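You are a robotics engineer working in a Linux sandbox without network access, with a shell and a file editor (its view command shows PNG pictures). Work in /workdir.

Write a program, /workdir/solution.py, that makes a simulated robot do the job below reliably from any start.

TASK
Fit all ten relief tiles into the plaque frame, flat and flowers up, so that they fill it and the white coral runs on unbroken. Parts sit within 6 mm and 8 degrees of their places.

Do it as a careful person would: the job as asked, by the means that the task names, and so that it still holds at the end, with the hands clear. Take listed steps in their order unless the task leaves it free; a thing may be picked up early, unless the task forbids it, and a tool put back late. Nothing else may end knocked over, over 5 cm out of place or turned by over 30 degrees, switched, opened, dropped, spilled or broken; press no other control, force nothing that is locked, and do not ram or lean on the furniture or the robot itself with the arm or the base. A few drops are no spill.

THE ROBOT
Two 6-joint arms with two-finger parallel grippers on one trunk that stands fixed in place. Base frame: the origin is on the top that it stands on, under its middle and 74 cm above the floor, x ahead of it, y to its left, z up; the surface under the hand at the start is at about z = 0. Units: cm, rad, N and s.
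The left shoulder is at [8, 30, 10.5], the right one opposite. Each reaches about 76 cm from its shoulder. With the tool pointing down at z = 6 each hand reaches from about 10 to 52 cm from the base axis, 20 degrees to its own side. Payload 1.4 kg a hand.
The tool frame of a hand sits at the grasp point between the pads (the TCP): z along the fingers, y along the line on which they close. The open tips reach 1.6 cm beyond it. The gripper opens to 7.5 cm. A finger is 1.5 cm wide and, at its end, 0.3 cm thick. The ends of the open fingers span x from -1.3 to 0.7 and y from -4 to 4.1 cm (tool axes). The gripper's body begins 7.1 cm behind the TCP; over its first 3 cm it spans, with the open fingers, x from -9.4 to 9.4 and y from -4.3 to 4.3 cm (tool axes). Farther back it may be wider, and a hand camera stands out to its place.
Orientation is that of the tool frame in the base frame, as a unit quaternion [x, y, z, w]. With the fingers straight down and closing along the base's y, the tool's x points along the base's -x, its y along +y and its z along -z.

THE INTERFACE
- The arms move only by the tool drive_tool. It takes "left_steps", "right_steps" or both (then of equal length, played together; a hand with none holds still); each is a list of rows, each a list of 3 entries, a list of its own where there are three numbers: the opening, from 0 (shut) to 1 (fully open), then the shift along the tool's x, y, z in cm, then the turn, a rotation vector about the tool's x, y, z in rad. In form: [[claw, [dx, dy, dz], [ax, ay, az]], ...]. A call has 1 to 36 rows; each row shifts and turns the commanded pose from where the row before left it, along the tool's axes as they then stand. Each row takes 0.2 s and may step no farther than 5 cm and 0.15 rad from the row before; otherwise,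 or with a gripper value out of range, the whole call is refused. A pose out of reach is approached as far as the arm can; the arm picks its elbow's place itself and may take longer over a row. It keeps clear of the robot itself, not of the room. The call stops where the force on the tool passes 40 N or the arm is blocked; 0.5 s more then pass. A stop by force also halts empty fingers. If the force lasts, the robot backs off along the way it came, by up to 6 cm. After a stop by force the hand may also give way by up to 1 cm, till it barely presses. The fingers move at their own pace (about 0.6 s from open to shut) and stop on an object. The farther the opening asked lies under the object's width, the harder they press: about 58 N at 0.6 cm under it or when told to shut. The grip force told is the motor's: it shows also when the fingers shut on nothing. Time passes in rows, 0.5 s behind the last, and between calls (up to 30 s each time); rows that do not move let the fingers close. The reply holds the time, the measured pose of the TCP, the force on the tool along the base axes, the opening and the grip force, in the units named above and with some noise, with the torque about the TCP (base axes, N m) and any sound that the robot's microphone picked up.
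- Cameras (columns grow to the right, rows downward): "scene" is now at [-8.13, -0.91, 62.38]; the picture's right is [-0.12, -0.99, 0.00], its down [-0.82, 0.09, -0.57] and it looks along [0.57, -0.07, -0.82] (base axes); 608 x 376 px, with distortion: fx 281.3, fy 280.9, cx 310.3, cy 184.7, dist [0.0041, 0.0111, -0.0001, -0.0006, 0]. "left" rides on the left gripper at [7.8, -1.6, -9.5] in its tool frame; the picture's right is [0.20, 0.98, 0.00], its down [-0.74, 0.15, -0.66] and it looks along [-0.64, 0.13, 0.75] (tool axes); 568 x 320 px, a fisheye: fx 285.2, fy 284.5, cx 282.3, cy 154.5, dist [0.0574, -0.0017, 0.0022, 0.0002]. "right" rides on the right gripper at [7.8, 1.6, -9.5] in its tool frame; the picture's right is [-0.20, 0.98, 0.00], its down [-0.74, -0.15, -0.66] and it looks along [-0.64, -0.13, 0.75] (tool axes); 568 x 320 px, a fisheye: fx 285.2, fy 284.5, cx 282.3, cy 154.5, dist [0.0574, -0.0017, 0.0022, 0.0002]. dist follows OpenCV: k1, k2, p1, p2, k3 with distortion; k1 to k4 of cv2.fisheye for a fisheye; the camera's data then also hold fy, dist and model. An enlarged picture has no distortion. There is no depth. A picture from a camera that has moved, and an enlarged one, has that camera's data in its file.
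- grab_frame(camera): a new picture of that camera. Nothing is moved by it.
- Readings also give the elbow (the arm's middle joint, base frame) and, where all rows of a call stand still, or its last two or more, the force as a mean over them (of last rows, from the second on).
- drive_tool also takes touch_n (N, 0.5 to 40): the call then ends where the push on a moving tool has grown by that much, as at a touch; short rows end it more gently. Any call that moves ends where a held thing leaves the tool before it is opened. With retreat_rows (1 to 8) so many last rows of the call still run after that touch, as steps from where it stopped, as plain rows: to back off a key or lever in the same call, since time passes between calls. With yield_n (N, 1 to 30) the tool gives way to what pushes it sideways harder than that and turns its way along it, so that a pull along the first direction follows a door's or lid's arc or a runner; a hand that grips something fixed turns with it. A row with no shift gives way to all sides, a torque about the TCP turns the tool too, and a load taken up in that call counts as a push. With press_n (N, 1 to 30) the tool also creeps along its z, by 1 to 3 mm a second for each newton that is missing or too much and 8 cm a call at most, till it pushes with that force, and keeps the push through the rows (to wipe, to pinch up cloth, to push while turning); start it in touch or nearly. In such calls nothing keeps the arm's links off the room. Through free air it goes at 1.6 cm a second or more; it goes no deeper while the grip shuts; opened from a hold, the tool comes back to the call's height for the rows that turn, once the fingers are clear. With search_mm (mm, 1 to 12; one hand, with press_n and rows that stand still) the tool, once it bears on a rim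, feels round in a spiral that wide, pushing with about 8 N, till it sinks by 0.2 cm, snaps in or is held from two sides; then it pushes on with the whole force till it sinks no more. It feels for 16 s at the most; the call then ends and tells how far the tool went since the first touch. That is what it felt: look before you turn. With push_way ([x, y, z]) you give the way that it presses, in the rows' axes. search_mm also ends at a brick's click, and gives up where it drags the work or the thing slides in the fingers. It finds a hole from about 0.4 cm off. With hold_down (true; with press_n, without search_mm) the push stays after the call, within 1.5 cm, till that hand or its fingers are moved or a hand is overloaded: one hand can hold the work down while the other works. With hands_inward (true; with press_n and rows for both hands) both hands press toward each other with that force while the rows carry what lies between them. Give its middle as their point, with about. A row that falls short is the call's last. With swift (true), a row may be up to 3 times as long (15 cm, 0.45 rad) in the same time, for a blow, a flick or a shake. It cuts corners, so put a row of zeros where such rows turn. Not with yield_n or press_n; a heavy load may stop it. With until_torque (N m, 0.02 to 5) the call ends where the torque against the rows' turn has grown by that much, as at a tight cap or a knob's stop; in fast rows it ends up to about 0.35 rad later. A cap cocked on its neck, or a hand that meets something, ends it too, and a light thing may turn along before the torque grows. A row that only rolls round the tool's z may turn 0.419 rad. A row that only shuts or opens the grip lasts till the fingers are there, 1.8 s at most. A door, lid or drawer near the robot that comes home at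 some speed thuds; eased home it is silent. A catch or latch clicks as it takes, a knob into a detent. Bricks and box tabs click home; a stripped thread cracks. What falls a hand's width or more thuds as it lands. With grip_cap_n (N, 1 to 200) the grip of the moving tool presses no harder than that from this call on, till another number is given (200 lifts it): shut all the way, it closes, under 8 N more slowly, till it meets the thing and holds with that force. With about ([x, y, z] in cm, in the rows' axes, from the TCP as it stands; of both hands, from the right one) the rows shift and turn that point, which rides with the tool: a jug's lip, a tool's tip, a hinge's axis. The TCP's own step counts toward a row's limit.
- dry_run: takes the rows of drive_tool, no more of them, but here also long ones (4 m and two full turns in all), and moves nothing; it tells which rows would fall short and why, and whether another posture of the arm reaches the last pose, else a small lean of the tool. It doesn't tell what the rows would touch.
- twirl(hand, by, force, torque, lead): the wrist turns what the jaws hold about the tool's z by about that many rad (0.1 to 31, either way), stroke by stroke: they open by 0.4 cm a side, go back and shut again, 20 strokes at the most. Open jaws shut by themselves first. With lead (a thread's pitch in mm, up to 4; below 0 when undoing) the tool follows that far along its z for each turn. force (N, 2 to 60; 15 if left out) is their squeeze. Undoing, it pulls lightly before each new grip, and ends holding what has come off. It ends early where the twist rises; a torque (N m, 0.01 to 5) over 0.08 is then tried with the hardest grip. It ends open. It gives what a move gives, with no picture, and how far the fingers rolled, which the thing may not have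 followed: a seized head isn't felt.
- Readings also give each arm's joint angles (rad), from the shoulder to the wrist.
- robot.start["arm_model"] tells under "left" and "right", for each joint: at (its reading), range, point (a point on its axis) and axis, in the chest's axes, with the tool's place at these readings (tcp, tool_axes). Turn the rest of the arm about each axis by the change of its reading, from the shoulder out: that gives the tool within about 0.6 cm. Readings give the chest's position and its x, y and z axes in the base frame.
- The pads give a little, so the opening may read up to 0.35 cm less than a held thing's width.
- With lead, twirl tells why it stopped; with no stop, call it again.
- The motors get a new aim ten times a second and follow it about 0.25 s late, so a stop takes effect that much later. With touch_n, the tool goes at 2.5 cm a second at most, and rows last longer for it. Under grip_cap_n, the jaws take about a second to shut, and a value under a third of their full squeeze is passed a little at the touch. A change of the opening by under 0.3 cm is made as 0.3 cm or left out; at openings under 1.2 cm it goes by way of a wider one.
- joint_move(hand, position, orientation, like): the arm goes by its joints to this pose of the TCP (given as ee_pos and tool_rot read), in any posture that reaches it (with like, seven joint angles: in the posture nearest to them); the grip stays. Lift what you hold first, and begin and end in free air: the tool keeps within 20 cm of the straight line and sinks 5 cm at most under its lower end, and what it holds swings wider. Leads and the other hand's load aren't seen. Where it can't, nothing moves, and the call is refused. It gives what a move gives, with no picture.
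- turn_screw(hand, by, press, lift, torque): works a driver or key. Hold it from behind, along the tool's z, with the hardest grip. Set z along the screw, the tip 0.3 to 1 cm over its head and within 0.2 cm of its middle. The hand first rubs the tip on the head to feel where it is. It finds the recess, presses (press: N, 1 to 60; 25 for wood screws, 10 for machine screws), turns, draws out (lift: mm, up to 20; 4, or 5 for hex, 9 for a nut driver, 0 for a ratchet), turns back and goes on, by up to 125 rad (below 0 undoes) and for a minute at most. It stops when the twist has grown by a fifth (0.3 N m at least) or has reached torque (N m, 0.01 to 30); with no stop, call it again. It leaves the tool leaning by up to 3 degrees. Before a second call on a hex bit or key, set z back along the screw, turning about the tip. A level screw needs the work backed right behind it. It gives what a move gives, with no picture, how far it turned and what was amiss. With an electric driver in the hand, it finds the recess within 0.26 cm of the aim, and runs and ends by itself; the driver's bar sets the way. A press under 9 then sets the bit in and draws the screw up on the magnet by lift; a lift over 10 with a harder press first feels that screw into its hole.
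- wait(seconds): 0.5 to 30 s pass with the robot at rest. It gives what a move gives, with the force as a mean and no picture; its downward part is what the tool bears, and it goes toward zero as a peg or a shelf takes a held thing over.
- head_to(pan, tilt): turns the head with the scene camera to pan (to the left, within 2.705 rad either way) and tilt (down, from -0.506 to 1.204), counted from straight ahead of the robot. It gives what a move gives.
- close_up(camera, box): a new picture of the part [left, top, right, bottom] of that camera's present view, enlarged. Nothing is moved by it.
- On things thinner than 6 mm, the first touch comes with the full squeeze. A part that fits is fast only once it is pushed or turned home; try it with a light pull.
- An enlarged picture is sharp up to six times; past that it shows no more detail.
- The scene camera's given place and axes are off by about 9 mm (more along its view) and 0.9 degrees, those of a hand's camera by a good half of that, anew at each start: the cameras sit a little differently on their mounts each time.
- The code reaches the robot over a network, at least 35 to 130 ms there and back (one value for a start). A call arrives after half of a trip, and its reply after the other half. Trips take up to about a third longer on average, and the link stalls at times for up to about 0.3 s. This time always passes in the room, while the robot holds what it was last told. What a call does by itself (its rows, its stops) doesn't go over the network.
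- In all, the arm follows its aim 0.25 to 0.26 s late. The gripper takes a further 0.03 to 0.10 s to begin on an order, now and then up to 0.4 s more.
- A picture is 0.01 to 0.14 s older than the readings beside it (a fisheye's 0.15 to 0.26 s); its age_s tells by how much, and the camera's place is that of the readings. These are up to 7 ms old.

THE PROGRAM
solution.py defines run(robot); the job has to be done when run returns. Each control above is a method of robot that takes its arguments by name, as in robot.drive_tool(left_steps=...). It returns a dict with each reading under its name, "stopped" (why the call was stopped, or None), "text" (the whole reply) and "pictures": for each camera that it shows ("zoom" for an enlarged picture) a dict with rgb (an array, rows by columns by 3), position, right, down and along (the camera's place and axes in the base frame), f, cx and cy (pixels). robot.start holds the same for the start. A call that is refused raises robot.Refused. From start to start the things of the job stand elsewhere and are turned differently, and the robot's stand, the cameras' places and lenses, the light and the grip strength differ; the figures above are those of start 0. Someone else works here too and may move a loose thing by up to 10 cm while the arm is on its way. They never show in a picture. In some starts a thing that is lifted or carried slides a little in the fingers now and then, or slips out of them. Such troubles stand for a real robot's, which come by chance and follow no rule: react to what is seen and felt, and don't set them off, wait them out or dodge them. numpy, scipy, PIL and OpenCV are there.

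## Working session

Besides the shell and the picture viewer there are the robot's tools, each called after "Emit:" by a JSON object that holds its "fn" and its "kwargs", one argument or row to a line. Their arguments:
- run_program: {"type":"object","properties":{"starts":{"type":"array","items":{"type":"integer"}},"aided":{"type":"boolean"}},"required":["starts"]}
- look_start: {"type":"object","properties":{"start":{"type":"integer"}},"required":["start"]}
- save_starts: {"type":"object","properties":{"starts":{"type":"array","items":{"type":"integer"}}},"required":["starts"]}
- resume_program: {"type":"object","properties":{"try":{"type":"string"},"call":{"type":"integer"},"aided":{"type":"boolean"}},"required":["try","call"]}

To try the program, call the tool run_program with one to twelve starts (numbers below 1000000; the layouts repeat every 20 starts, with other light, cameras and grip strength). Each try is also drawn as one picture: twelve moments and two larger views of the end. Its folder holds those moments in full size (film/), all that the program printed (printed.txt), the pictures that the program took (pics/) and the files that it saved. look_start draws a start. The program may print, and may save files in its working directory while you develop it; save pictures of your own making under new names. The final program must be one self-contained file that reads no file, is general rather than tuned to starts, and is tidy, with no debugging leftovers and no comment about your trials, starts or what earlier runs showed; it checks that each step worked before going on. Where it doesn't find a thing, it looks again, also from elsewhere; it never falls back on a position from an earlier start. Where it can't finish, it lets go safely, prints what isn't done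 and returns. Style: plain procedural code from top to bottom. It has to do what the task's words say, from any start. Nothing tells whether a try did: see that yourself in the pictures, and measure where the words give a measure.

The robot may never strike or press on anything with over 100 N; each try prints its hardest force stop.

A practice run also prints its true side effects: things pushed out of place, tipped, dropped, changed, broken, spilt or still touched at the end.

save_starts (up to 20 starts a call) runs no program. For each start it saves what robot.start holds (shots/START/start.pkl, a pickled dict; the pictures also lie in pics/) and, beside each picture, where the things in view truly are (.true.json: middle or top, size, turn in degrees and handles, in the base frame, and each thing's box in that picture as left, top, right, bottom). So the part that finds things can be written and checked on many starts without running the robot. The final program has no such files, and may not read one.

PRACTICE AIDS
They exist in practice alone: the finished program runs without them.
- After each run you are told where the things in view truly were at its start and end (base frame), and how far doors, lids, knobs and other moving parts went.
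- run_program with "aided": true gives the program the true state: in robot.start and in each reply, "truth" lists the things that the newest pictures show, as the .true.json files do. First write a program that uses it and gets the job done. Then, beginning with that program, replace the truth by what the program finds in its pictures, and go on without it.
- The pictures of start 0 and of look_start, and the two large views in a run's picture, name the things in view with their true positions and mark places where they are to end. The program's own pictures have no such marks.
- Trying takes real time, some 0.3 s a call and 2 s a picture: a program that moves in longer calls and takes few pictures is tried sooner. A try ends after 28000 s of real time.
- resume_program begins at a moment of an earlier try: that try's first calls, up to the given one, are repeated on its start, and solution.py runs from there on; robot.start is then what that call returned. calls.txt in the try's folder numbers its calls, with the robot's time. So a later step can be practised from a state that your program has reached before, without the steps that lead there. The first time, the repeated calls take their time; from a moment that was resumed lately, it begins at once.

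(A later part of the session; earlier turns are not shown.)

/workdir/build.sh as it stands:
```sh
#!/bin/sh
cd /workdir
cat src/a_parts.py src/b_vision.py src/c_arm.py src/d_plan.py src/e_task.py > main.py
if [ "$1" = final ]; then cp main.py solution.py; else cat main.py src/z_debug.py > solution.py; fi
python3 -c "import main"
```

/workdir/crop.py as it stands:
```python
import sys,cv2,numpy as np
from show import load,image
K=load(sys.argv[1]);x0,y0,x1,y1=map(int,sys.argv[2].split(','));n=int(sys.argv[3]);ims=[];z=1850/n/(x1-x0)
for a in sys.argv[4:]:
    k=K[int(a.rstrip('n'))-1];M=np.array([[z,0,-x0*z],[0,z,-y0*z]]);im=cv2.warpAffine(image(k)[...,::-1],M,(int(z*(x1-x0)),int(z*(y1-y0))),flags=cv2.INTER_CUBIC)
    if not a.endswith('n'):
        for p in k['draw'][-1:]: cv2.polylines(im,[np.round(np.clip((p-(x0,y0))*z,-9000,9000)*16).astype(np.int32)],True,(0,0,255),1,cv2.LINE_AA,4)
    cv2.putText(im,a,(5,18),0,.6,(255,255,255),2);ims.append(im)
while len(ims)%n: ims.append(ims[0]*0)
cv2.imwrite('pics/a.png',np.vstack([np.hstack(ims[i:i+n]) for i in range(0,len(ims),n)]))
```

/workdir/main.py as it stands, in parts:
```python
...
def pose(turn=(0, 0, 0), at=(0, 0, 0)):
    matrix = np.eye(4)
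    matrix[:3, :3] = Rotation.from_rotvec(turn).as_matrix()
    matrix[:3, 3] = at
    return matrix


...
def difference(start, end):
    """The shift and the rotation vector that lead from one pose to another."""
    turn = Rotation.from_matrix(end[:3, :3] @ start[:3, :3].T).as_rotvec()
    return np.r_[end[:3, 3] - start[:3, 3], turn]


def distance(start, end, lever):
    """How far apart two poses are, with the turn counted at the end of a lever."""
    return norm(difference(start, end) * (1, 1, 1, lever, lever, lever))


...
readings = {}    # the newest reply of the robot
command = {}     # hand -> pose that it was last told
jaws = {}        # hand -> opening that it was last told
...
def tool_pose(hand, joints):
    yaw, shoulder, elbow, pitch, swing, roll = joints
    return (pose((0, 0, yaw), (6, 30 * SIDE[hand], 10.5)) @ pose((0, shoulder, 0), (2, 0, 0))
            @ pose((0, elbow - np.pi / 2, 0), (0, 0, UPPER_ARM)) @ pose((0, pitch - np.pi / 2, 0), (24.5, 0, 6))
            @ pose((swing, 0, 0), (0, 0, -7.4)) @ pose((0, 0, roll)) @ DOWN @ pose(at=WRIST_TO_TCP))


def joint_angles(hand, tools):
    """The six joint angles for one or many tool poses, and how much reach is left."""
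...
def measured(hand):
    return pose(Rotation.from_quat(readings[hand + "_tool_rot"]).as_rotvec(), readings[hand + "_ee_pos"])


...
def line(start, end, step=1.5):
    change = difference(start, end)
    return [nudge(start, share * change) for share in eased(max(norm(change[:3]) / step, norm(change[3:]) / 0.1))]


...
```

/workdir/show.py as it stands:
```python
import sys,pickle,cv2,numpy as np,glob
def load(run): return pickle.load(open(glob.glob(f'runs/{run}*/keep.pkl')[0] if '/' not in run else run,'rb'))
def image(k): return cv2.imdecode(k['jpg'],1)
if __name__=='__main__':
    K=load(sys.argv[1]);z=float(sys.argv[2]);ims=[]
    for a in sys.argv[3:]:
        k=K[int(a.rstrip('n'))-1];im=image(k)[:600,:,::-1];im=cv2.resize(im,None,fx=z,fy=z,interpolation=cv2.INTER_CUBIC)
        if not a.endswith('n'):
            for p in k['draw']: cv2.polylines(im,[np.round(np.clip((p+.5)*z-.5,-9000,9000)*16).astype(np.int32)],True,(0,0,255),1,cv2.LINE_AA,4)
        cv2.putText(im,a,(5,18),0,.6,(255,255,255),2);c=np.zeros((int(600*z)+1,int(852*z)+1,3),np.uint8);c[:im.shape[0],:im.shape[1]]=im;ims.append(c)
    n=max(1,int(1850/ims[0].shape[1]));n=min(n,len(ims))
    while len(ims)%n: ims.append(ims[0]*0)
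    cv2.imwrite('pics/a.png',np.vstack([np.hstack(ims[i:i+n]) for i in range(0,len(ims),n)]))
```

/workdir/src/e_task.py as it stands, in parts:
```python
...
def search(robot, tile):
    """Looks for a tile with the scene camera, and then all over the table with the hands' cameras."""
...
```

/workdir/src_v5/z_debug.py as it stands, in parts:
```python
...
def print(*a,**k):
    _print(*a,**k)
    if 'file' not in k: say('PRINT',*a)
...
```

```bash
cd /workdir && sed -n 255,325p runs/020_start35/log.txt | cut -c1-200; echo; sed -n 411,440p runs/020_start31/log.txt | cut -c1-200
```

```text
 400.8 c283 choose 8 ['left', 'right'] 141 cost 2.02 right lean 31 q [ 0.54  0.96  0.83  0.8  -0.03 -0.05] [ 14.    9.    1.3   0.  150. ] tile [55.98 -0.75  1.3   0.78 47.23]
 415.4 c287     refit 8 p89 -0.11 [-1.53 -0.93  1.4   0.1   0.04 -3.62]
 415.4 c287   identify p89 [55.98 -0.75] 0.89 8 [54.49 -0.92 -1.38  4.23 44.46]
 415.4 c287   sight 8 p89 share 0.94/22 [54.49 -0.92 -1.38  4.23 44.46] in tips [7.86 0.22 7.36] F [1.6, 0.2, 1.1] 0
 415.4 c287 choose 8 ['right'] 141 cost 2.13 right lean 31 q [0.53 1.02 0.81 0.85 0.05 0.05] [ 14.    9.    1.3   0.  150. ] tile [54.49 -0.92 -1.38  4.23 44.46]
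 418.5 c288     steer 1 err [-0.17 -0.14 -0.01  0.17  0.04  0.13] trail [-0.05 -0.33 -0.14  0.15  0.04  0.01]
 418.5 c290     refit 8 p90 0.93 [ 0.81 -0.11  0.77 -1.1   1.85 -0.41]
 418.5 c290   sight 8 p90 share 0.93/6 [55.3  -1.03 -0.6   6.35 44.09] in tips [ 0.54 -0.54  2.69] F [3.1, 1.7, 0.5] 0
 418.5 c290 PRINT Tile 8: the arm does not reach that far.
 420.9 c291 choose 8 ['left', 'right'] 0 cost 11.57 left lean -21 q [-0.67  1.13  0.65  1.2   0.19 -2.24] None tile [55.3  -1.03 -0.6   6.35 44.09]
 431.9 c296 choose 8 ['left', 'right'] 141 cost 2.82 right lean 36 q [ 0.54  0.98  0.86  0.79 -0.06 -0.11] [ 14.    9.5   1.3   0.  150. ] tile [55.3  -1.03 -0.6   6.35 44.09]
 445.9 c300     refit 8 p92 0.93 [-0.76 -0.08 -0.21  0.86  0.36  0.32]
 445.9 c300   sight 8 p92 share 0.93/6 [54.54 -1.11 -0.81  6.44 44.5 ] in tips [3.23 0.31 7.7 ] F [1.5, 0.6, 1.0] 0
 445.9 c300 choose 8 ['right'] 141 cost 2.62 right lean 36 q [ 0.54  0.94  0.95  0.74 -0.04 -0.11] [ 14.    9.5   1.3   0.  150. ] tile [54.54 -1.11 -0.81  6.44 44.5 ]
 448.5 c301     steer 1 err [ 0.13  0.03 -0.18  0.01  0.13 -0.16] trail [ 0.14 -0.06 -0.28  0.14  0.01 -0.41]
 448.5 c303     refit 8 p93 0.95 [ 0.71  0.08  0.05 -0.13 -1.25 -0.07]
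 448.5 c303   sight 8 p93 share 0.95/6 [55.24 -1.03 -0.76  5.27 44.34] in tips [ 0.86 -0.24  3.6 ] F [-0.4, -0.5, 0.3] 0
 449.7 c304     steer 1 err [ 0.15 -0.16  0.06 -0.   -0.39  0.09] trail [ 0.28 -0.21 -0.22  0.14 -0.38 -0.31]
 449.7 c306     refit 8 p94 0.93 [ 0.01  0.09  0.13 -0.01 -0.26  0.11]
 449.7 c306   sight 8 p94 share 0.93/6 [55.25 -0.95 -0.63  5.02 44.44] in tips [ 1.31 -0.14  2.98] F [-4.0, -1.9, -0.9] 0
 451.3 c307     steer 1 err [-0.08 -0.04  0.04 -0.47  0.1   0.36] trail [ 0.2  -0.26 -0.18 -0.32 -0.28  0.05]
 451.3 c309     refit 8 p95 0.54 [ 1.36  0.11 -0.75  0.25 -0.28 -0.66]
 457.2 c313   held 8 p96 share 0.49/41 moved [-0.11 -0.7   0.54 22.27 15.46 -0.52] gap 2.68 26.0 F [2.7, 2.5, -0.8]
 472.4 c319   STOP right stopped in row 2 (right hand): the force on the tool changed by as much as was asked; the  [-0.41  0.16  3.94 -0.01  0.01  0.01] [ 0.54  0.95  0.97  0.67 -0.06 -0.11]
 473.8 c320   STOP right stopped in row 4 (right hand): the force on the tool changed by as much as was asked; the  [-0.53  0.08  3.72 -0.01  0.02  0.01] [ 0.54  0.95  0.98  0.67 -0.06 -0.11]
 476.7 c322 SETDOWN
 476.7 c322 PRINT Tile 8: the held tile cannot be made out.
 478.3 c323 choose 8 ['left', 'right'] 0 cost 13.78 left lean -21 q [-0.67  1.14  0.53  1.31  0.2  -2.23] None tile [54.98 -1.1   1.81  6.14 44.74]
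 489.3 c328 choose 8 ['left', 'right'] 141 cost 3.34 right lean 36 q [0.52 0.95 0.82 0.85 0.06 0.06] [ 14.    9.    1.3   0.  150. ] tile [54.98 -1.1   1.81  6.14 44.74]
 503.8 c332     refit 8 p99 0.04 [-2.12 -0.61  1.4   0.19 -0.09 -1.17]
 503.8 c332   identify p99 [54.98 -1.1 ] 0.92 8 [53.95 -1.1  -1.34  4.5  43.51]
 503.8 c332   sight 8 p99 share 0.95/22 [53.95 -1.1  -1.34  4.5  43.51] in tips [7.28 0.21 8.33] F [-5.7, -2.9, -1.5] 0
 503.8 c332 choose 8 ['right'] 141 cost 2.45 right lean 31 q [0.54 0.99 0.86 0.83 0.03 0.03] [ 14.    9.    1.3   0.  150. ] tile [53.95 -1.1  -1.34  4.5  43.51]
 507.3 c333     steer 1 err [ 0.15  0.02 -0.1  -0.26  0.37 -0.37] trail [ 0.4  -0.11 -0.09  0.11 -0.56 -0.74]
 507.3 c335     refit 8 p100 0.90 [ 0.78  0.03  0.85 -0.64  0.99 -0.05]
 507.3 c335   sight 8 p100 share 0.90/6 [54.73 -1.08 -0.49  5.67 43.48] in tips [ 0.2  -0.47  2.89] F [0.0, -1.0, 0.9] 0
 507.3 c335 PRINT Tile 8: the arm does not reach that far.
 509.7 c336 choose 8 ['left', 'right'] 0 cost 9.38 left lean -21 q [-0.7   1.33  0.24  1.45  0.23 -2.05] None tile [54.73 -1.08 -0.49  5.67 43.48]
 520.9 c341 choose 8 ['left', 'right'] 143 cost 3.00 right lean 36 q [0.49 0.98 0.86 0.82 0.26 0.36] [ 14.    9.    1.3   0.  150. ] tile [54.73 -1.08 -0.49  5.67 43.48]
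 534.9 c345     refit 8 p102 0.90 [-0.77 -0.27 -0.31  0.67  2.65  0.44]
 534.9 c345   sight 8 p102 share 0.90/6 [53.96 -1.35 -0.8   8.   44.17] in tips [ 3.34 -0.91  7.61] F [-4.4, -2.9, -2.3] 0
 534.9 c345 choose 8 ['right'] 143 cost 3.07 right lean 36 q [0.48 0.98 0.86 0.85 0.3  0.36] [ 14.    9.    1.3   0.  150. ] tile [53.96 -1.35 -0.8   8.   44.17]
 537.5 c346     steer 1 err [ 0.12  0.17  0.14  0.47 -0.36  0.23] trail [ 0.35  0.04  0.13  0.71 -1.01 -0.27]
 537.5 c348     refit 8 p103 0.94 [ 0.82  0.14  0.59 -2.26 -0.85 -0.29]
 537.5 c348   sight 8 p103 share 0.94/6 [54.79 -1.21 -0.21  8.01 43.6 ] in tips [ 0.37 -0.5   2.83] F [3.0, 1.2, 1.1] 0
 544.8 c354     steer 6 err [ 0.07  0.04 -0.44 -0.04  0.05 -0.06] trail [ 0.22 -0.11 -0.12  0.23 -0.48 -0.51]
 544.8 c356     refit 8 p104 0.98 [ 0.44  0.42 -0.6   0.37  1.27 -0.02]
 544.8 c356   sight 8 p104 share 0.98/6 [55.23 -0.79 -0.8   8.99 43.75] in tips [ 1.35 -0.19  4.34] F [2.5, 1.5, -0.2] 0
 544.8 c356 PRINT Tile 8: the arm does not reach that far.
 546.9 c357 choose 8 ['left', 'right'] 0 cost 12.95 left lean -21 q [-0.65  1.15  0.61  1.24  0.14 -2.26] None tile [55.23 -0.79 -0.8   8.99 43.75]
 558.1 c362 choose 8 ['left', 'right'] 144 cost 4.93 right lean 36 q [0.53 1.07 0.69 0.91 0.05 0.04] [ 14.    9.5   1.3   0.  150. ] tile [55.23 -0.79 -0.8   8.99 43.75]
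 572.6 c366     refit 8 p106 0.90 [-1.15 -0.33  0.11  2.22 -2.09  0.34]
 572.6 c366   sight 8 p106 share 0.90/6 [54.08 -1.13 -0.7   6.29 44.11] in tips [ 5.2  -0.13  5.68] F [-1.8, -2.0, -1.7] 0
 572.6 c366 choose 8 ['right'] 144 cost 3.22 right lean 36 q [ 0.57  0.93  0.95  0.76 -0.16 -0.29] [ 14.    9.5   1.3   0.  180. ] tile [54.08 -1.13 -0.7   6.29 44.11]
 575.2 c367     steer 1 err [ 0.12  0.12 -0.16  0.2   0.04 -0.66] trail [ 0.43 -0.09  0.01  0.15 -0.76 -0.97]
 575.2 c369     refit 8 p107 0.95 [ 0.58 -0.06  0.16 -0.02 -1.14  0.05]
 575.2 c369   sight 8 p107 share 0.95/6 [54.66 -1.18 -0.53  5.18 44.09] in tips [ 0.89 -0.09  3.44] F [2.8, 2.1, 1.2] 0
 576.4 c370     steer 1 err [ 0.03 -0.02 -0.    0.25 -0.43  0.16] trail [ 0.46 -0.11  0.    0.41 -1.2  -0.81]
 576.4 c372     refit 8 p108 0.94 [ 0.01 -0.01  0.06  0.16  0.2  -0.08]
 576.4 c372   sight 8 p108 share 0.94/6 [54.67 -1.19 -0.47  5.33 44.03] in tips [ 1.44 -0.03  3.07] F [-6.2, -4.5, -0.3] 1
 578.2 c373     steer 1 err [-0.02  0.02 -0.03  0.01  0.3   0.46] trail [ 0.44 -0.09 -0.02  0.42 -0.89 -0.35]
 578.2 c375     refit 8 p109 0.59 [ 1.04 -0.16 -0.52  0.03 -0.94  0.01]
 581.5 c378     steer 3 err [-0.16 -0.08 -0.16 -0.45  0.75 -0.1 ] trail [-0.26 -0.53 -0.77 -0.96  1.14 -0.13]
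 581.5 c380     refit 8 p110 0.47 [ 1.63 -0.19 -0.64  0.07  0.3   2.3 ]
 587.5 c384   held 8 p111 share 0.53/39 moved [  0.37   0.03   0.03 -11.67   9.97   7.17] gap 2.73 25.9 F [0.5, -0.9, -1.7]
 594.4 c387   held 8 p112 share 0.48/41 moved [ 0.33  0.12 -0.14 -4.31  4.13  4.52] gap 2.73 25.8 F [0.7, 1.9, 0.5]
 601.0 c390   STOP right stopped in row 5 (right hand): the force on the tool changed by as much as was asked; the  [-0.38 -0.18  3.46 -0.01  0.01  0.01] [1.14 0.32 2.24 0.1  0.83 1.38]
 602.1 c391   STOP right stopped in row 3 (right hand): the force on the tool changed by as much as was asked; the  [-0.45 -0.12  3.96 -0.01  0.02  0.01] [1.14 0.34 2.24 0.08 0.83 1.38]
 605.1 c393 SETDOWN
 605.1 c395     refit 8 p113 0.50 [-0.88  0.47 -0.99 -5.76  3.74  2.83]
 605.1 c395   identify p113 [13.51  9.37] 0.59 6 [  11.43   13.55   -2.98   18.94 -158.08]

 600.2 c431     refit 6 p133 -0.24 [-0.12 -1.24 -1.45  0.16  0.14 -0.94]
 600.2 c431   identify p133 [ 16.95 -28.58] 0.79 6 [ 18.96 -26.57   2.51  19.06 -24.26]
 600.2 c431   sight 6 p133 share 0.80/182 [ 18.96 -26.57   2.51  19.06 -24.26] in tips [6.76 0.24 4.42] F [-0.3, 4.0, -0.9] 10
 600.2 c431 choose 6 ['left'] 150 cost 2.37 left lean 31 q [-1.43  0.93  0.89  0.78  0.1  -0.49] [29.  39.5  1.3  0.  60. ] tile [ 18.96 -26.57   2.51  19.06 -24.26]
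 604.3 c432     steer 1 err [0.04 0.21 0.03 0.72 0.04 0.19] trail [ 1.29  0.57 -0.32  1.07 -0.48  0.54]
 604.3 c434     refit 6 p134 0.49 [ 0.21 -0.1   0.07  0.69 -0.46  0.42]
 604.3 c434   identify p134 [ 18.96 -26.57] 0.52 6 [ 19.71 -26.36   1.99  10.41  51.23]
 604.3 c434   sight 6 p134 share 0.54/182 [ 19.71 -26.36   1.99  10.41  51.23] in tips [2.03 0.46 3.4 ] F [-0.5, -4.2, 1.1] 10
 604.3 c434 PRINT Tile 6: the arm does not reach that far.
 607.3 c435 choose 6 ['left', 'right'] 0 cost 0.74 right lean -10 q [ 0.53 -0.05  2.26  1.24 -0.07  0.71] None tile [ 19.71 -26.36   1.99  10.41  51.23]
 631.3 c441     refit 6 p135 -0.02 [ 0.91  1.14 -2.54 -0.01  0.72 30.55]
 631.3 c441   identify p135 [ 19.71 -26.36] 0.94 6 [ 18.51 -27.71   0.5   16.28 -22.48]
 631.3 c441   sight 6 p135 share 0.94/22 [ 18.51 -27.71   0.5   16.28 -22.48] in tips [-0.36  0.49  9.78] F [1.3, 0.3, 0.1] 55
 631.3 c441 choose 6 ['right'] 0 cost 6.46 right lean -21 q [ 0.09 -0.33  2.47  1.07  0.04 -0.29] None tile [ 18.51 -27.71   0.5   16.28 -22.48]
 635.9 c444     refit 6 p136 0.95 [-0.2  -0.57 -0.09  1.57 -0.15 -0.28]
 635.9 c444   sight 6 p136 share 0.95/6 [ 18.31 -28.28   0.41  16.25 -23.18] in tips [ 1.1  -1.55  8.18] F [-1.2, 0.1, -0.4] 55
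 635.9 c444 choose 6 ['right'] 0 cost 8.04 right lean -21 q [ 0.02 -0.34  2.48  1.07  0.06 -0.23] None tile [ 18.31 -28.28   0.41  16.25 -23.18]
 635.9 c444 PRINT Tile 6: the tile lies otherwise than it seemed.
 635.9 c444 choose 6 ['left', 'right'] 0 cost 8.32 right lean -21 q [ 0.02 -0.34  2.48  1.07  0.06 -0.23] None tile [ 18.31 -28.28   0.41  16.25 -23.18]
 642.4 c448 choose 6 ['left', 'right'] 150 cost 2.40 right lean -21 q [-0.28 -0.41  2.54  1.06  0.22 -0.43] [ 32.5 -21.5   1.3   0.  -60. ] tile [ 18.31 -28.28   0.41  16.25 -23.18]
 651.3 c451     refit 6 p138 0.96 [-0.53  0.53 -0.25  1.08  0.87 -0.02]
 651.3 c451   sight 6 p138 share 0.96/6 [ 17.78 -27.75   0.16  15.34 -23.37] in tips [ 1.31 -2.56  8.14] F [-0.9, 0.6, -0.4] 55
 651.3 c451 choose 6 ['right'] 150 cost 2.65 right lean -21 q [-0.27 -0.41  2.56  1.06  0.23 -0.43] [ 32.5 -21.5   1.3   0.  -60. ] tile [ 17.78 -27.75   0.16  15.34 -23.37]
 654.1 c452     steer 1 err [-0.03 -0.   -0.11  0.04 -0.22  0.5 ] trail [-0.06 -0.05 -0.05  0.39 -0.14  0.23]
 654.1 c454     refit 6 p139 0.93 [ 0.23  0.1  -0.15 -1.04 -1.03 -0.18]
 654.1 c454   sight 6 p139 share 0.93/6 [ 18.01 -27.65   0.    16.41 -23.4 ] in tips [-1.78  0.18  3.57] F [1.2, -0.3, 0.3] 55
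 656.0 c455     steer 1 err [ 0.08 -0.06  0.12 -0.47  0.25 -0.53] trail [ 0.03 -0.11  0.08 -0.09  0.12 -0.29]
 656.0 c457     refit 6 p140 0.86 [ 0.29 -0.06 -0.06  0.63  1.56  0.56]
 657.2 c458     steer 1 err [ 0.07 -0.08 -0.02 -0.28 -0.38  0.19] trail [ 0.1  -0.19  0.06 -0.38 -0.26 -0.1 ]
 657.2 c460     refit 6 p141 0.87 [-0.12  0.03  0.06 -0.93  0.   -0.05]
```

```bash
cd /workdir && python3 crop.py 020_start35 300,230,600,480 4 94 95 96 97 108 109 110 111 112 113; sed -n 325,345p runs/020_start35/log.txt | cut -c1-200; grep -n "choose 3\|PRINT\|steer\|sight\|held" runs/020_start42/log.txt | sed -n '/^6[4-9][0-9]/p' | head -20 | cut -c1-200
```

```text
 605.1 c395   identify p113 [13.51  9.37] 0.59 6 [  11.43   13.55   -2.98   18.94 -158.08]
 605.1 c395   identify p113 [13.51  9.37] 0.38 8 [ 13.61   8.84   0.35  20.32 -47.06]
 605.1 c395   pickout p113 [13.51  9.37  0.  ] 0.00 [  14.29    7.31    0.47   12.64 -178.99]
 605.1 c395   sight 8 p113 share 0.62/420 [  12.63    9.84   -0.98    7.71 -176.9 ] in tips [2.91 0.71 3.53] F [0.5, -0.1, -1.0] 1
 622.5 c396 choose 8 ['left', 'right'] 0 cost 0.23 left lean 0 q [-1.05 -0.01  2.36  0.73 -0.12  0.59] None tile [  12.63    9.84   -0.98    7.71 -176.9 ]
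 644.9 c402     refit 8 p114 -0.17 [ 1.35 -0.12 -2.27  0.23  1.41 18.02]
 644.9 c402   identify p114 [12.63  9.84] 0.94 8 [ 12.28  12.41   1.54   5.03 178.01]
 644.9 c402   sight 8 p114 share 0.96/38 [ 12.28  12.41   1.54   5.03 178.01] in tips [0.62 3.04 5.03] F [1.5, -0.6, 0.2] 21
 644.9 c402 choose 8 ['left'] 0 cost 0.31 left lean 0 q [-1.19 -0.08  2.31  0.93  0.09  0.63] None tile [ 12.28  12.41   1.54   5.03 178.01]
 647.1 c403     steer 1 err [ 0.02 -0.   -0.13  0.45 -0.4   0.2 ] trail [ 0.11  0.28 -0.11  0.25 -0.23  0.32]
 647.1 c405     refit 8 p115 0.96 [-0.34 -0.19  0.31  0.07  1.83 -0.13]
 647.1 c405   sight 8 p115 share 0.96/6 [ 11.94  12.22   1.86   3.67 177.88] in tips [-0.53 -0.28  3.17] F [1.1, -2.3, 1.1] 21
 649.7 c407     steer 2 err [ 0.02  0.02 -0.07 -0.    0.04  0.24] trail [ 0.06 -0.04 -0.03 -0.08  0.39  0.1 ]
 649.7 c409     refit 8 p116 0.96 [-0.02 -0.09  0.03 -0.07  0.34  0.24]
 655.5 c413   held 8 p117 share 0.93/1 moved [-0.08 -0.03  0.04  0.38 -0.18 -0.5 ] gap 2.73 24.8 F [-0.7, 0.9, -1.6]
 655.5 c413 seat 8 left [-0.54  0.65  1.32  1.19  0.02  1.45]
 659.9 c416   held 8 p118 share 0.87/1 moved [-0.02 -0.01  0.04 -0.7   0.32 -0.12] gap 2.73 24.8 F [-3.3, 1.0, -1.6]
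 659.9 c416   plaque p118 left 0.54/18 [34.34  6.98  2.91] [ 0.83 -0.77 -7.15] 1:0.04 7:0.70 5:0.54 4:0.78
 659.9 c416     lie 8 off [ 0.67 -0.77 -0.12] z 5.04..5.14 entry [ 0.31 -0.22  0.  ] clear 0.28 of 0.30
 663.1 c417     steer 1 err [-0.04  0.02 -0.06 -0.12 -0.28 -0.24] trail [ 0.11  0.21 -0.17 -0.08  0.09  0.12]
 663.1 c419   held 8 p119 share 0.85/1 moved [ 0.01 -0.   -0.02 -0.02  0.1  -0.04] gap 2.73 24.7 F [0.8, -1.5, 0.2]
647: 902.8 c684 choose 3 ['left', 'right'] 0 cost 23.28 left lean 41 q [ 0.73  1.03  0.67  1.28 -0.57 -0.62] None tile [  48.11   58.05    1.42   23.49 -145.03]
648: 902.8 c687 choose 3 ['left', 'right'] 150 cost 4.17 left lean 36 q [ 0.63  0.99  0.7   1.21 -0.11  0.06] [ 34.  -13.5   1.3   0.   90. ] tile [  48.11   58.05    1.42   23.49 -145.03]
650: 915.1 c690   sight 3 p211 share 0.93/6 [  48.06   58.07    1.33   23.34 -145.16] in tips [3.43 1.25 7.03] F [-1.2, 0.6, -0.1] 35
651: 915.1 c690 choose 3 ['left'] 150 cost 3.67 left lean 36 q [ 0.63  0.98  0.72  1.19 -0.11  0.06] [ 34.  -13.5   1.3   0.   90. ] tile [  48.06   58.07    1.33   23.34 -145.16]
652: 917.8 c691     steer 1 err [-0.15  0.12 -0.32 -0.21  0.35 -0.42] trail [-0.24  0.47 -0.15 -0.29  0.14  0.05]
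654: 917.8 c693   sight 3 p212 share 0.91/6 [  47.77   58.53    1.37   23.58 -143.72] in tips [0.79 0.76 3.56] F [-0.8, 0.6, 1.4] 35
655: 919.3 c694     steer 1 err [-0.04 -0.03  0.11  0.11  0.12  0.25] trail [-0.27  0.45 -0.04 -0.19  0.26  0.31]
657: 919.3 c696   sight 3 p213 share 0.91/6 [  47.78   58.58    1.49   23.56 -143.62] in tips [0.64 0.02 3.17] F [-1.7, -0.6, 1.2] 35
658: 922.3 c698     steer 2 err [-0.09 -0.06  0.05 -0.3   0.05  0.07] trail [-0.16  0.45  0.19  0.14 -0.07  0.81]
660: 928.4 c704   held 3 p215 share 0.86/1 moved [-0.    0.04 -0.08 -0.27 -0.81 -0.42] gap 2.72 24.6 F [-3.0, -1.1, -2.9]
661: 935.4 c707   held 3 p216 share 0.58/25 moved [-0.05  0.02  0.06  0.33 -0.11 -0.1 ] gap 2.72 24.5 F [-1.7, 1.7, -1.9]
666: 943.7 c714   sight 3 p217 share 0.71/6 [ 33.34 -13.58   1.99   4.86  88.93] in tips [ 1.95 -0.38  2.87] F [-0.7, 0.7, -2.5] 35
667: 945.5 c715 choose 3 ['left', 'right'] 0 cost 0.04 right lean 0 q [ 0.42  0.38  1.73  1.11  0.01 -0.96] None tile [ 33.34 -13.58   1.99   4.86  88.93]
669: 966.9 c721   sight 3 p218 share 0.90/6 [ 33.75 -12.38   1.83   3.88  88.94] in tips [-1.14  1.66  7.85] F [1.0, 0.3, 1.3] 49
670: 966.9 c721 choose 3 ['right'] 0 cost 0.14 right lean 0 q [ 0.45  0.27  1.87  0.93  0.   -1.  ] None tile [ 33.75 -12.38   1.83   3.88  88.94]
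671: 969.4 c722     steer 1 err [-0.01 -0.12 -0.08 -0.09 -0.12 -0.01] trail [ 0.06 -0.17  0.04 -0.44 -0.41 -0.19]
673: 969.4 c724   sight 3 p219 share 0.92/6 [ 33.64 -12.34   2.15   4.39  89.  ] in tips [-0.65 -0.12  3.14] F [0.6, 0.8, 0.5] 49
674: 971.2 c725     steer 1 err [-0.05 -0.01 -0.09 -0.07  0.06 -0.18] trail [ 0.01 -0.18 -0.06 -0.51 -0.35 -0.37]
676: 977.4 c731   held 3 p221 share 0.93/1 moved [ 0.14 -0.03 -0.03 -0.03  0.53 -0.16] gap 2.72 24.1 F [-0.1, -0.7, -2.3]
678: 986.6 c735   held 3 p222 share 0.87/1 moved [-0.01 -0.01  0.05  0.22  0.04  0.13] gap 2.72 24.6 F [1.5, 1.4, -1.0]
```

View /workdir/pics/a.png

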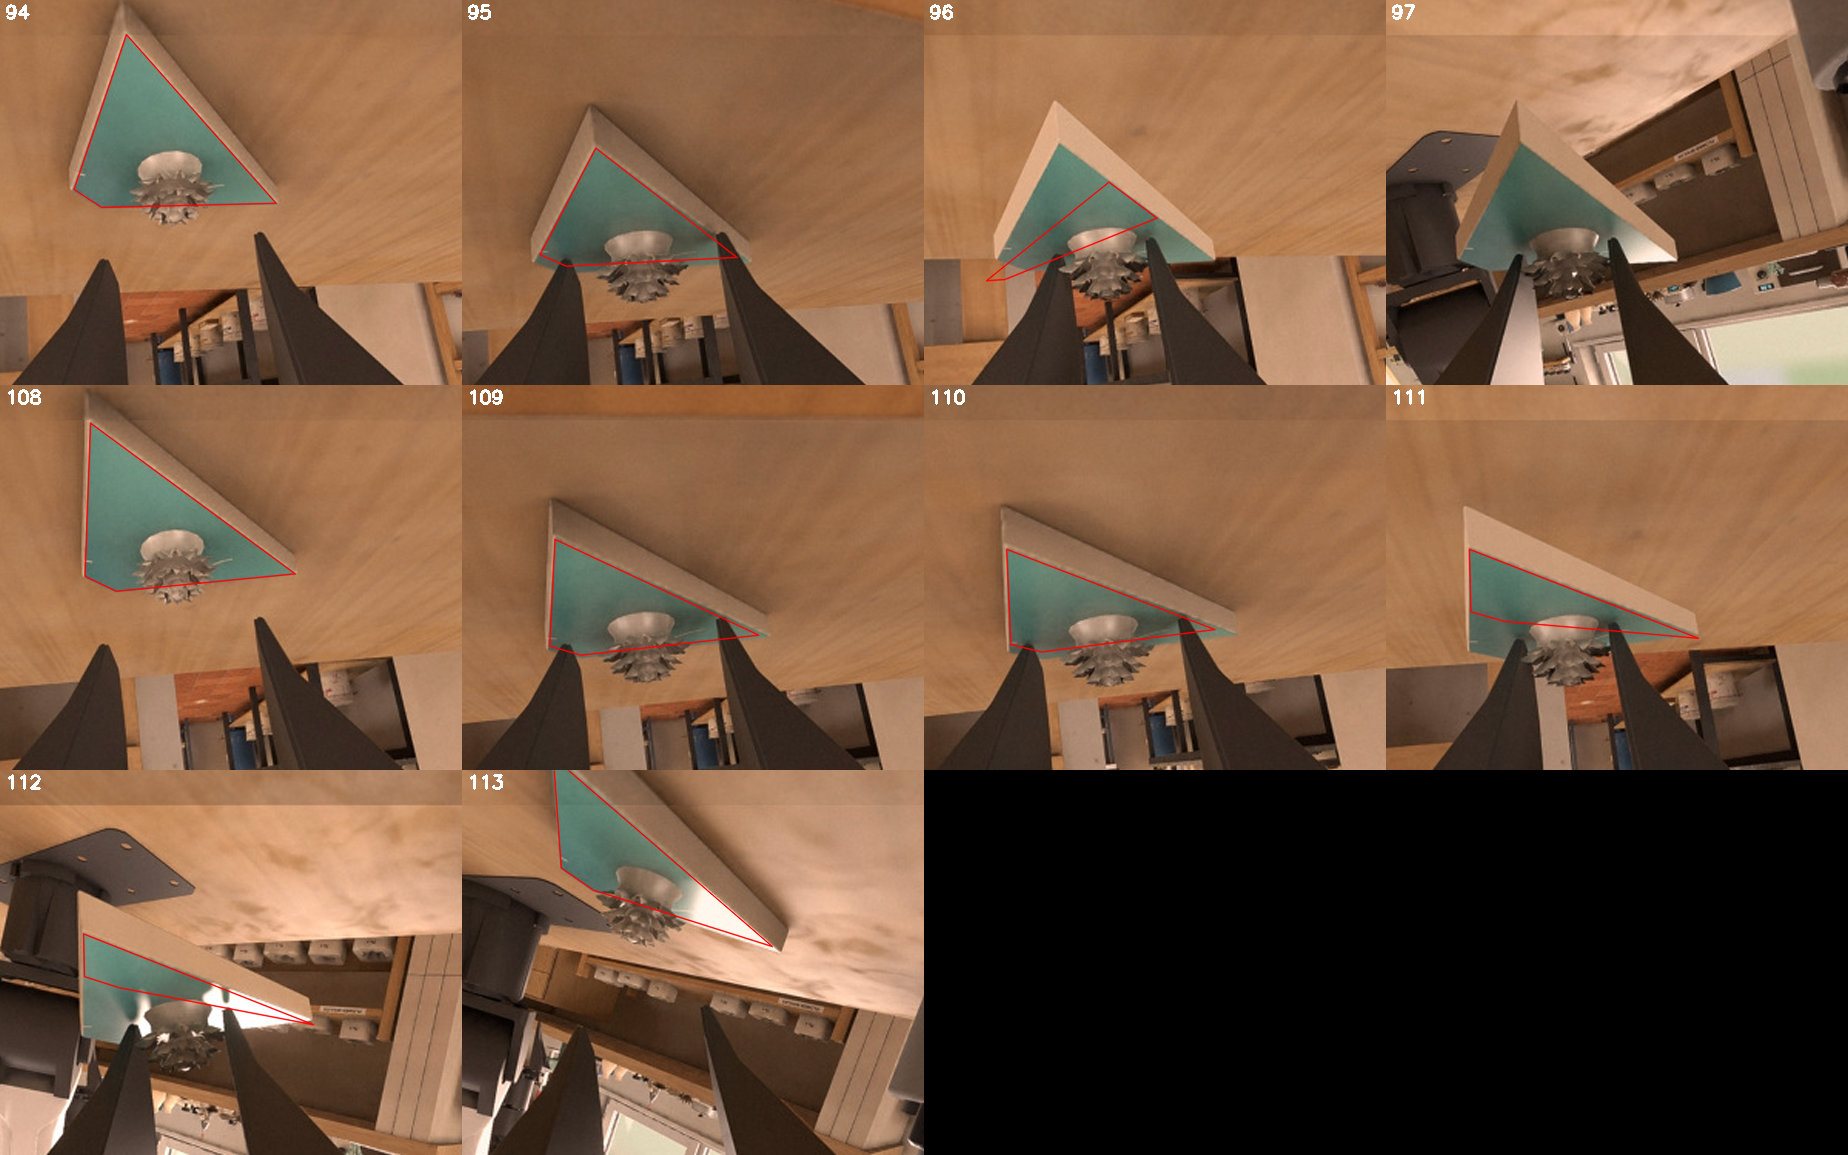

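```bash
cd /workdir && sed -n '1098,1102p' runs/020_start39/calls.txt | cut -c1-300; sed -n '1095,1112p;1160,1176p' runs/020_start39/log.txt | cut -c1-220; cat mkexp.py; grep -h "  refit" runs/018_*/log.txt runs/020_start{2,3[1-7],4,5}*/log.txt | wc -l
```

```text
1098 1314.5 s close_up
1099 1314.6 s close_up
1100 1315.9 s drive_tool
1101 1317.8 s drive_tool
1102 1323.4 s drive_tool
1305.3 c1087     press 0.08
1305.3 c1089   held 3 p299 share 0.74/1 moved [-0.06  0.01  0.05  0.79 -3.72 -0.3 ] gap 2.68 26.3 F [-1.6, 2.6, 3.5]
1305.3 c1089   plaque p299 left 0.70/3 [33.83  5.26  2.77] [-2.26 -0.45 -0.13] 1:0.49 7:0.66 5:0.45 4:0.54 2:0.88 0:0.56 9:0.83
1305.3 c1089     lie 3 off [-0.26  0.03  0.24] z 0.49..1.05 entry [-0.11  0.11  0.  ] clear 0.10 of 0.19
1308.8 c1090     press 0.15000000000000002
1308.8 c1092   held 3 p300 share 0.77/1 moved [-0.06  0.    0.01  0.07 -4.08 -0.37] gap 2.68 25.7 F [3.8, -1.4, 7.8]
1308.8 c1092   plaque p300 left 0.70/3 [33.87  5.26  2.77] [-2.17 -0.31 -0.24] 1:0.57 7:0.68 5:0.46 4:0.65 2:0.87 0:0.61 9:0.87
1308.8 c1092     lie 3 off [-0.23 -0.02  0.51] z 0.45..1.04 entry [-0.11  0.11  0.  ] clear 0.05 of 0.19
1314.4 c1097     steer 4 err [ 0.05 -0.04  0.17  0.02  0.97 -0.11] trail [ 0.22 -0.21  1.07 -1.23  5.   -1.16]
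1314.4 c1099   held 3 p301 share 0.85/1 moved [ 0.01 -0.    0.03 -0.58 -0.74 -0.04] gap 2.68 26.2 F [-2.2, 1.5, -0.4]
1314.4 c1099   plaque p301 left 0.70/3 [33.94  5.4   2.85] [-2.2  -0.2  -0.06] 1:0.51 7:0.69 5:0.46 4:0.73 2:0.78 0:0.68 9:0.78
1314.4 c1099     lie 3 off [ 0.   -0.05 -0.16] z 0.88..1.18 entry [-0.11  0.11  0.  ] clear 0.03 of 0.19
1315.9 c1100   STOP left the arm fell short [-0.24  0.2  -1.45  0.02 -0.08  0.02] [-0.73  1.05  0.65  1.72 -0.38  0.93]
1326.4 c1104   STOP left stopped in row 5 (left hand): the force on the tool changed by as much as was asked; the c [-0.28 -0.01  3.3   0.    0.03 -0.01] [ 0.69  0.8   1.18  1.23 -0.26  1.66]
1327.7 c1105   STOP left stopped in row 3 (left hand): the force on the tool changed by as much as was asked; the c [-0.29 -0.06  3.82  0.    0.03 -0.01] [ 0.69  0.8   1.2   1.21 -0.26  1.66]
1330.7 c1107 SETDOWN
1330.7 c1107 PRINT Tile 3: the arm fell short.
1331.7 c1108 choose 3 ['left', 'right'] 0 cost 0.93 left lean -5 q [ 0.68  0.73  1.15  1.33 -0.24  1.84] None tile [46.19 51.02  4.84 10.04 24.31]
1384.7 c1163   plaque p315 left 0.64/10 [33.61  5.16  2.66] [-2.1  -0.29 -0.42] 1:0.64 7:0.61 5:0.42 8:0.76 2:0.93 0:0.57 9:0.79
1384.7 c1163     lie 3 off [-0.15  0.08  0.05] z 0.97..1.21 entry [-0.11  0.11  0.  ] clear 0.16 of 0.19
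1388.8 c1164     press 0.15000000000000002
1388.8 c1166   held 3 p316 share 0.77/1 moved [ 0.   -0.01 -0.04  0.86 -0.2  -0.09] gap 2.68 24.2 F [5.2, -1.9, 17.2]
1388.8 c1166   plaque p316 left 0.64/6 [33.6   5.11  2.62] [-2.18 -0.11 -0.29] 1:0.60 7:0.63 5:0.45 8:0.75 2:0.89 0:0.61 9:0.52
1388.8 c1166     lie 3 off [-0.13  0.04  0.08] z 1.03..1.16 entry [-0.11  0.11  0.  ] clear 0.12 of 0.19
1392.7 c1167     press 0.22000000000000003
1392.7 c1169   held 3 p317 share 0.78/1 moved [ 0.01 -0.01 -0.08  1.06 -0.12 -0.08] gap 2.68 24.3 F [5.8, -0.4, 18.4]
1392.7 c1169   plaque p317 left 0.65/5 [33.6   5.12  2.61] [-2.13  0.02 -0.32] 1:0.60 7:0.64 5:0.45 8:0.74 2:0.89 0:0.61 9:0.62
1392.7 c1169     lie 3 off [-0.11  0.    0.19] z 1.07..1.25 entry [-0.11  0.11  0.  ] clear 0.08 of 0.19
1395.2 c1171   STOP left the arm fell short [-0.44 -0.61  1.06 -0.11 -0.02  0.01] [-0.84  1.02  0.73  1.66 -0.    1.15]
1402.8 c1173   STOP left the arm fell short [-0.1   0.31  2.19  0.07  0.03 -0.01] [ 0.66  0.7   1.02  1.41 -0.14  1.71]
1407.1 c1175   STOP left stopped in row 10 (left hand): the force on the tool changed by as much as was asked; the  [ 0.05 -0.02  1.67  0.   -0.    0.  ] [ 0.66  0.77  1.2   1.22 -0.14  1.71]
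1408.4 c1176   STOP left stopped in row 4 (left hand): the force on the tool changed by as much as was asked; the c [ 0.06 -0.14  3.72 -0.01 -0.    0.  ] [ 0.66  0.79  1.25  1.14 -0.14  1.71]
1411.2 c1178 SETDOWN
1411.2 c1178 PRINT Tile 3: the arm fell short.
1412.6 c1179 choose 3 ['left', 'right'] 0 cost 0.59 left lean 10 q [0.59 0.82 0.99 1.27 0.01 1.09] None tile [46.39 51.21  2.93  8.84 25.64]
import sys,pickle,base64,subprocess,zlib
from show import load
run,pic,body=sys.argv[1],int(sys.argv[2]),sys.argv[3]
subprocess.run('./build.sh',shell=True)
st=pickle.loads(load(run)[pic-1]['state']);del st['readings']
import numpy as np
st={n:{k:(v.tolist() if hasattr(v,'tolist') else v) for k,v in d.items()} for n,d in st.items()}
open('solution.py','a').write(f'''
_STATE={base64.b64encode(zlib.compress(pickle.dumps(st)))!r}
def _restore(robot):
    import base64,zlib
    for n,d in _pk.loads(zlib.decompress(base64.b64decode(_STATE))).items():
        globals()[n].clear();globals()[n].update({{k:np.array(v) if isinstance(v,list) else v for k,v in d.items()}})
    readings.update(robot.wait(seconds=0.5));robot.start=dict(pictures={{h:dict(rgb=np.zeros((320,568,3))) for h in SIDE}})
'''+' '*0+''.join(f'{a}\n' for a in sys.argv[4:])+open(body).read())
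1201
```

```bash
cd /workdir && cat > /tmp/st.py <<'E'
import glob,re,numpy as np
np.set_printoptions(precision=2,suppress=True,linewidth=200)
A=[];H=[]
for f in sorted(glob.glob('runs/01[678]_*/log.txt')+glob.glob('runs/020_*/log.txt')):
    if 'start39' in f: continue
    L=open(f).read().split('\n')
    for i,l in enumerate(L):
        if ' choose ' in l: lean=int(re.search(r'lean (\S+)',l)[1]);aside='None' not in l
        if '  refit ' in l and ' steer ' in L[i-1] and not any(x in L[i+1] for x in(' sight ',' identify',' plaque',' pickout')):
            m=re.search(r'refit (\d) p(\d+) (\S+) \[(.*)\]',l);d=np.array(m[4].split(),float)
            A.append((float(m[3]),np.linalg.norm(d*[1,1,1,4/57,4/57,4/57]),lean,f[5:16],m[1],m[2]))
        if '  held ' in l:
            m=re.search(r'held (\d) p(\d+) share (\S+)/(\d+) moved \[(.*?)\]',l);d=np.array(m[5].split(),float)
            H.append((float(m[3]),np.linalg.norm(d*[1,1,1,4/57,4/57,4/57]),lean,aside,f[5:16],m[1],m[2],m[4],d))
print(len(A),np.percentile([a[0] for a in A],[1,5,25,50]),np.percentile([a[1] for a in A],[50,90,95,99]))
for a in A:
    if a[0]<.68 or a[1]>.8: print('%.2f %.2f'%a[:2],*a[2:])
print(len(H))
for a in H:
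    if a[0]<.58 or a[1]>.9: print('%.2f %.2f'%a[:2],*a[2:])
E
python3 /tmp/st.py
```

```text
592 [0.59 0.71 0.82 0.87] [0.13 0.29 0.35 0.68]
0.67 0.67 0 016_start11 5 62
0.66 0.65 0 016_start11 5 66
0.66 0.76 0 016_start11 5 70
0.67 0.60 0 016_start11 5 74
0.66 0.61 0 016_start11 5 78
0.65 0.63 0 016_start11 5 83
0.67 0.71 0 016_start11 5 87
0.59 0.57 0 016_start11 5 212
0.67 0.56 0 016_start11 5 216
0.64 0.22 0 016_start12 0 129
0.61 0.20 0 018_start20 5 48
0.62 0.13 10 018_start34 5 69
0.54 1.56 36 020_start35 8 95
0.59 1.18 36 020_start35 8 109
0.47 1.77 36 020_start35 8 110
0.63 0.30 -5 020_start36 9 144
0.47 0.72 10 020_start36 9 179
0.52 0.37 15 020_start36 9 182
0.58 0.29 15 020_start36 9 183
0.53 0.29 15 020_start36 9 184
0.67 0.27 -5 020_start40 0 123
2718
0.57 0.03 36 True 016_start6/ 3 170 29 [-0.01 -0.    0.01  0.06 -0.23  0.19]
0.88 1.45 36 True 017_start15 8 92 2 [-0.71 -0.45  1.17  2.07 -1.35  1.16]
0.66 1.65 31 True 020_start32 8 97 13 [  0.12  -0.7   -0.92 -11.14  10.21  -7.08]
0.49 2.10 36 True 020_start35 8 96 41 [-0.11 -0.7   0.54 22.27 15.46 -0.52]
0.53 1.25 36 True 020_start35 8 111 39 [  0.37   0.03   0.03 -11.67   9.97   7.17]
0.48 0.65 36 True 020_start35 8 112 41 [ 0.33  0.12 -0.14 -4.31  4.13  4.52]
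0.50 0.29 15 False 020_start36 9 185 41 [-0.04  0.01 -0.15 -3.44 -0.81 -0.08]
0.49 0.04 15 False 020_start36 9 186 41 [ 0.01 -0.01 -0.02  0.37  0.16  0.15]
0.51 0.01 15 False 020_start36 9 187 39 [-0.   -0.    0.    0.16 -0.06  0.1 ]
0.50 0.01 15 False 020_start36 9 188 41 [-0.    0.    0.   -0.16 -0.05 -0.01]
0.52 0.02 15 False 020_start36 9 189 38 [-0.01  0.    0.01  0.11 -0.17 -0.11]
0.49 0.02 15 False 020_start36 9 190 41 [-0.    0.   -0.01 -0.2  -0.12 -0.03]
0.49 0.00 15 False 020_start36 9 191 41 [ 0.    0.   -0.   -0.02  0.04  0.02]
0.49 0.00 15 False 020_start36 9 192 41 [ 0.    0.   -0.    0.02  0.05  0.03]
```

```bash
cd /workdir && ./build.sh && cat main.py > solution.py && cat >> solution.py <<'E'


def run(robot):
    np.set_printoptions(precision=2,suppress=True,linewidth=200)
    readings.update(robot.wait(seconds=0.5))
    h='left';command[h]=measured(h);jaws[h]=1.0
    def go(goal,name):
        rows=[]
        for target in line(command[h],goal)+[goal]*2:
            step=difference(np.eye(4),inv(command[h])@target);rows.append([1.0,step[:3].tolist(),step[3:].tolist()]);command[h]=target
        readings.update(robot.drive_tool(left_steps=rows))
        q,r=joint_angles(h,goal)
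        print(name,'q',q,'reach %.2f'%r,'err',difference(goal,measured(h)),readings['stopped'],'|',' / '.join(l for l in readings['text'].split('\n') if not l.startswith(('left_','right_','chest','head','t:')))[:260])
    home=tool_pose(h,(0,0.7,1.2,1.1,0,0));go(home,'home')
    far=tool_pose(h,(0,1.0,0.6,1.3,0,0));go(far,'far')
    for d in (0.7,1.2,2,4):
        go(pose(at=(d,0,0))@far,'beyond %.1f'%d);go(far,'back')
        if distance(far,measured(h),20)>1.2: command[h]=measured(h);go(far,'resync')
    go(home,'home')
    for q4 in (1.6,1.7,1.85):
        go(tool_pose(h,(0,0.7,0.9,q4,0,0)),'pitch');go(home,'home')
        if distance(home,measured(h),20)>1.2: command[h]=measured(h);go(home,'resync')
E
```

```text
(no output)
```

Emit:
{"fn": "run_program", "kwargs": {
  "starts": [0],
  "aided": true
}}

```text
start 0: the program ran to its end; ended at 57 s after 25 calls; force stops 5, the hardest at 77 N; side effects: none; picture: runs/021_start0/film.png
truly, at the start (base frame, cm): plaque frame middle [35.0, -4.0, 1.2], turned -90.0 degrees; relief tile middle [20.4, 34.6, 2.4], turned -155.0 degrees; relief tile middle [23.8, 19.1, 2.2], turned -114.0 degrees; relief tile middle [37.0, 25.0, 2.4], turned -65.0 degrees; relief tile middle [39.1, 40.7, 1.8], turned 157.0 degrees; relief tile middle [57.0, -2.4, 1.4], turned 126.0 degrees; relief tile middle [17.3, -42.7, 1.2], turned -74.0 degrees; relief tile middle [31.6, -50.5, 1.4], turned 102.0 degrees; relief tile middle [34.4, -36.0, 2.4], turned -133.0 degrees; relief tile middle [55.3, -27.4, 1.8], turned 117.0 degrees; relief tile middle [57.1, -43.5, 1.2], turned -119.0 degrees; tile board middle [36.0, 26.0, 0.5], turned -90.0 degrees; second tile board middle [36.0, -34.0, 0.5], turned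 -90.0 degrees
truly, at the end (base frame, cm): plaque frame middle [35.0, -4.0, 1.2], turned -90.0 degrees; relief tile middle [16.4, 34.9, 2.4], turned -156.0 degrees; relief tile middle [19.6, 19.3, 2.2], turned -115.0 degrees; relief tile middle [32.8, 25.1, 2.4], turned -66.0 degrees; relief tile middle [36.4, 41.1, 1.8], turned 131.0 degrees; relief tile middle [57.0, -2.4, 1.4], turned 126.0 degrees; relief tile middle [17.3, -42.7, 1.2], turned -74.0 degrees; relief tile middle [31.6, -50.5, 1.4], turned 102.0 degrees; relief tile middle [34.4, -36.0, 2.4], turned -133.0 degrees; relief tile middle [55.3, -27.4, 1.8], turned 117.0 degrees; relief tile middle [57.1, -43.5, 1.2], turned -119.0 degrees; tile board middle [31.9, 26.1, 0.5], turned -91.0 degrees; second tile board middle [36.0, -34.0, 0.5], turned -90.0 degrees
he hardest at 77 N
home q [ 0.   0.7  1.2  1.1  0.  -0. ] reach 5.83 err [-0.41 -0.01 -0.37 -0.    0.02  0.01] None | left joints allow a turn about the tool's z of: [2.094, -2.094] / stops so far: 7, the hardest at 77 N
pitch q [ 0.   0.7  0.9  1.6  0.  -0. ] reach 2.78 err [ 2.73 -0.02 -1.76  0.   -0.11  0.01] None | left hand out of reach, approached as far as the arm can: row 9 (row 9: joint 4 at its end (1 is at the shoulder); short by 0.8 cm and 0.017 rad) / left joints allow a turn about the tool's z of: [2.094, -2.094] / stops so far: 7, the hardest at 77 N
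home q [ 0.   0.7  1.2  1.1  0.  -0. ] reach 5.83 err [ 0.54  0.14 -1.27 -0.   -0.01  0.01] None | left joints allow a turn about the tool's z of: [2.094, -2.094] / stops so far: 7, the hardest at 77 N
resync q [ 0.   0.7  1.2  1.1  0.  -0. ] reach 5.83 err [ 0.01  0.05 -0.23 -0.   -0.01  0.  ] None | left joints allow a turn about the tool's z of: [2.094, -2.094] / stops so far: 7, the hardest at 77 N
pitch q [ 0.   0.7  0.9  1.7  0.  -0. ] reach 2.78 err [ 3.97  0.02 -2.92  0.   -0.17 -0.  ] None | left hand out of reach, approached as far as the arm can: row 9 (row 9: joint 4 at its end (1 is at the shoulder); short by 0.4 cm and 0.017 rad) / left joints allow a turn about the tool's z of: [2.094, -2.094] / stops so far: 7, the hardest at 77 N
home q [ 0.   0.7  1.2  1.1  0.  -0. ] reach 5.83 err [ 2.43 -0.07 -1.6   0.   -0.08 -0.  ] None | left joints allow a turn about the tool's z of: [2.094, -2.094] / stops so far: 7, the hardest at 77 N
resync q [ 0.   0.7  1.2  1.1  0.  -0. ] reach 5.83 err [-0.01  0.   -0.27  0.   -0.   -0.  ] None | left joints allow a turn about the tool's z of: [2.094, -2.094] / stops so far: 7, the hardest at 77 N
pitch q [ 0.    0.7   0.9   1.85  0.   -0.  ] reach 2.78 err [ 6.27 -0.02 -5.22 -0.   -0.27 -0.  ] None | left hand out of reach, approached as far as the arm can: row 10 (row 10: joint 4 at its end (1 is at the shoulder); short by 0.7 cm and 0.017 rad) / left joints allow a turn about the tool's z of: [2.094, -2.094] / stops so far: 7, the hardest at 77 N
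home q [ 0.   0.7  1.2  1.1  0.  -0. ] reach 5.83 err [ 5.46 -0.15 -1.85 -0.01 -0.17 -0.  ] None | left joints allow a turn about the tool's z of: [2.094, -2.094] / stops so far: 7, the hardest at 77 N
resync q [ 0.   0.7  1.2  1.1  0.  -0. ] reach 5.83 err [ 0.82  0.   -0.78  0.   -0.02  0.  ] None | left joints allow a turn about the tool's z of: [2.094, -2.094] / stops so far: 7, the hardest at 77 N
```

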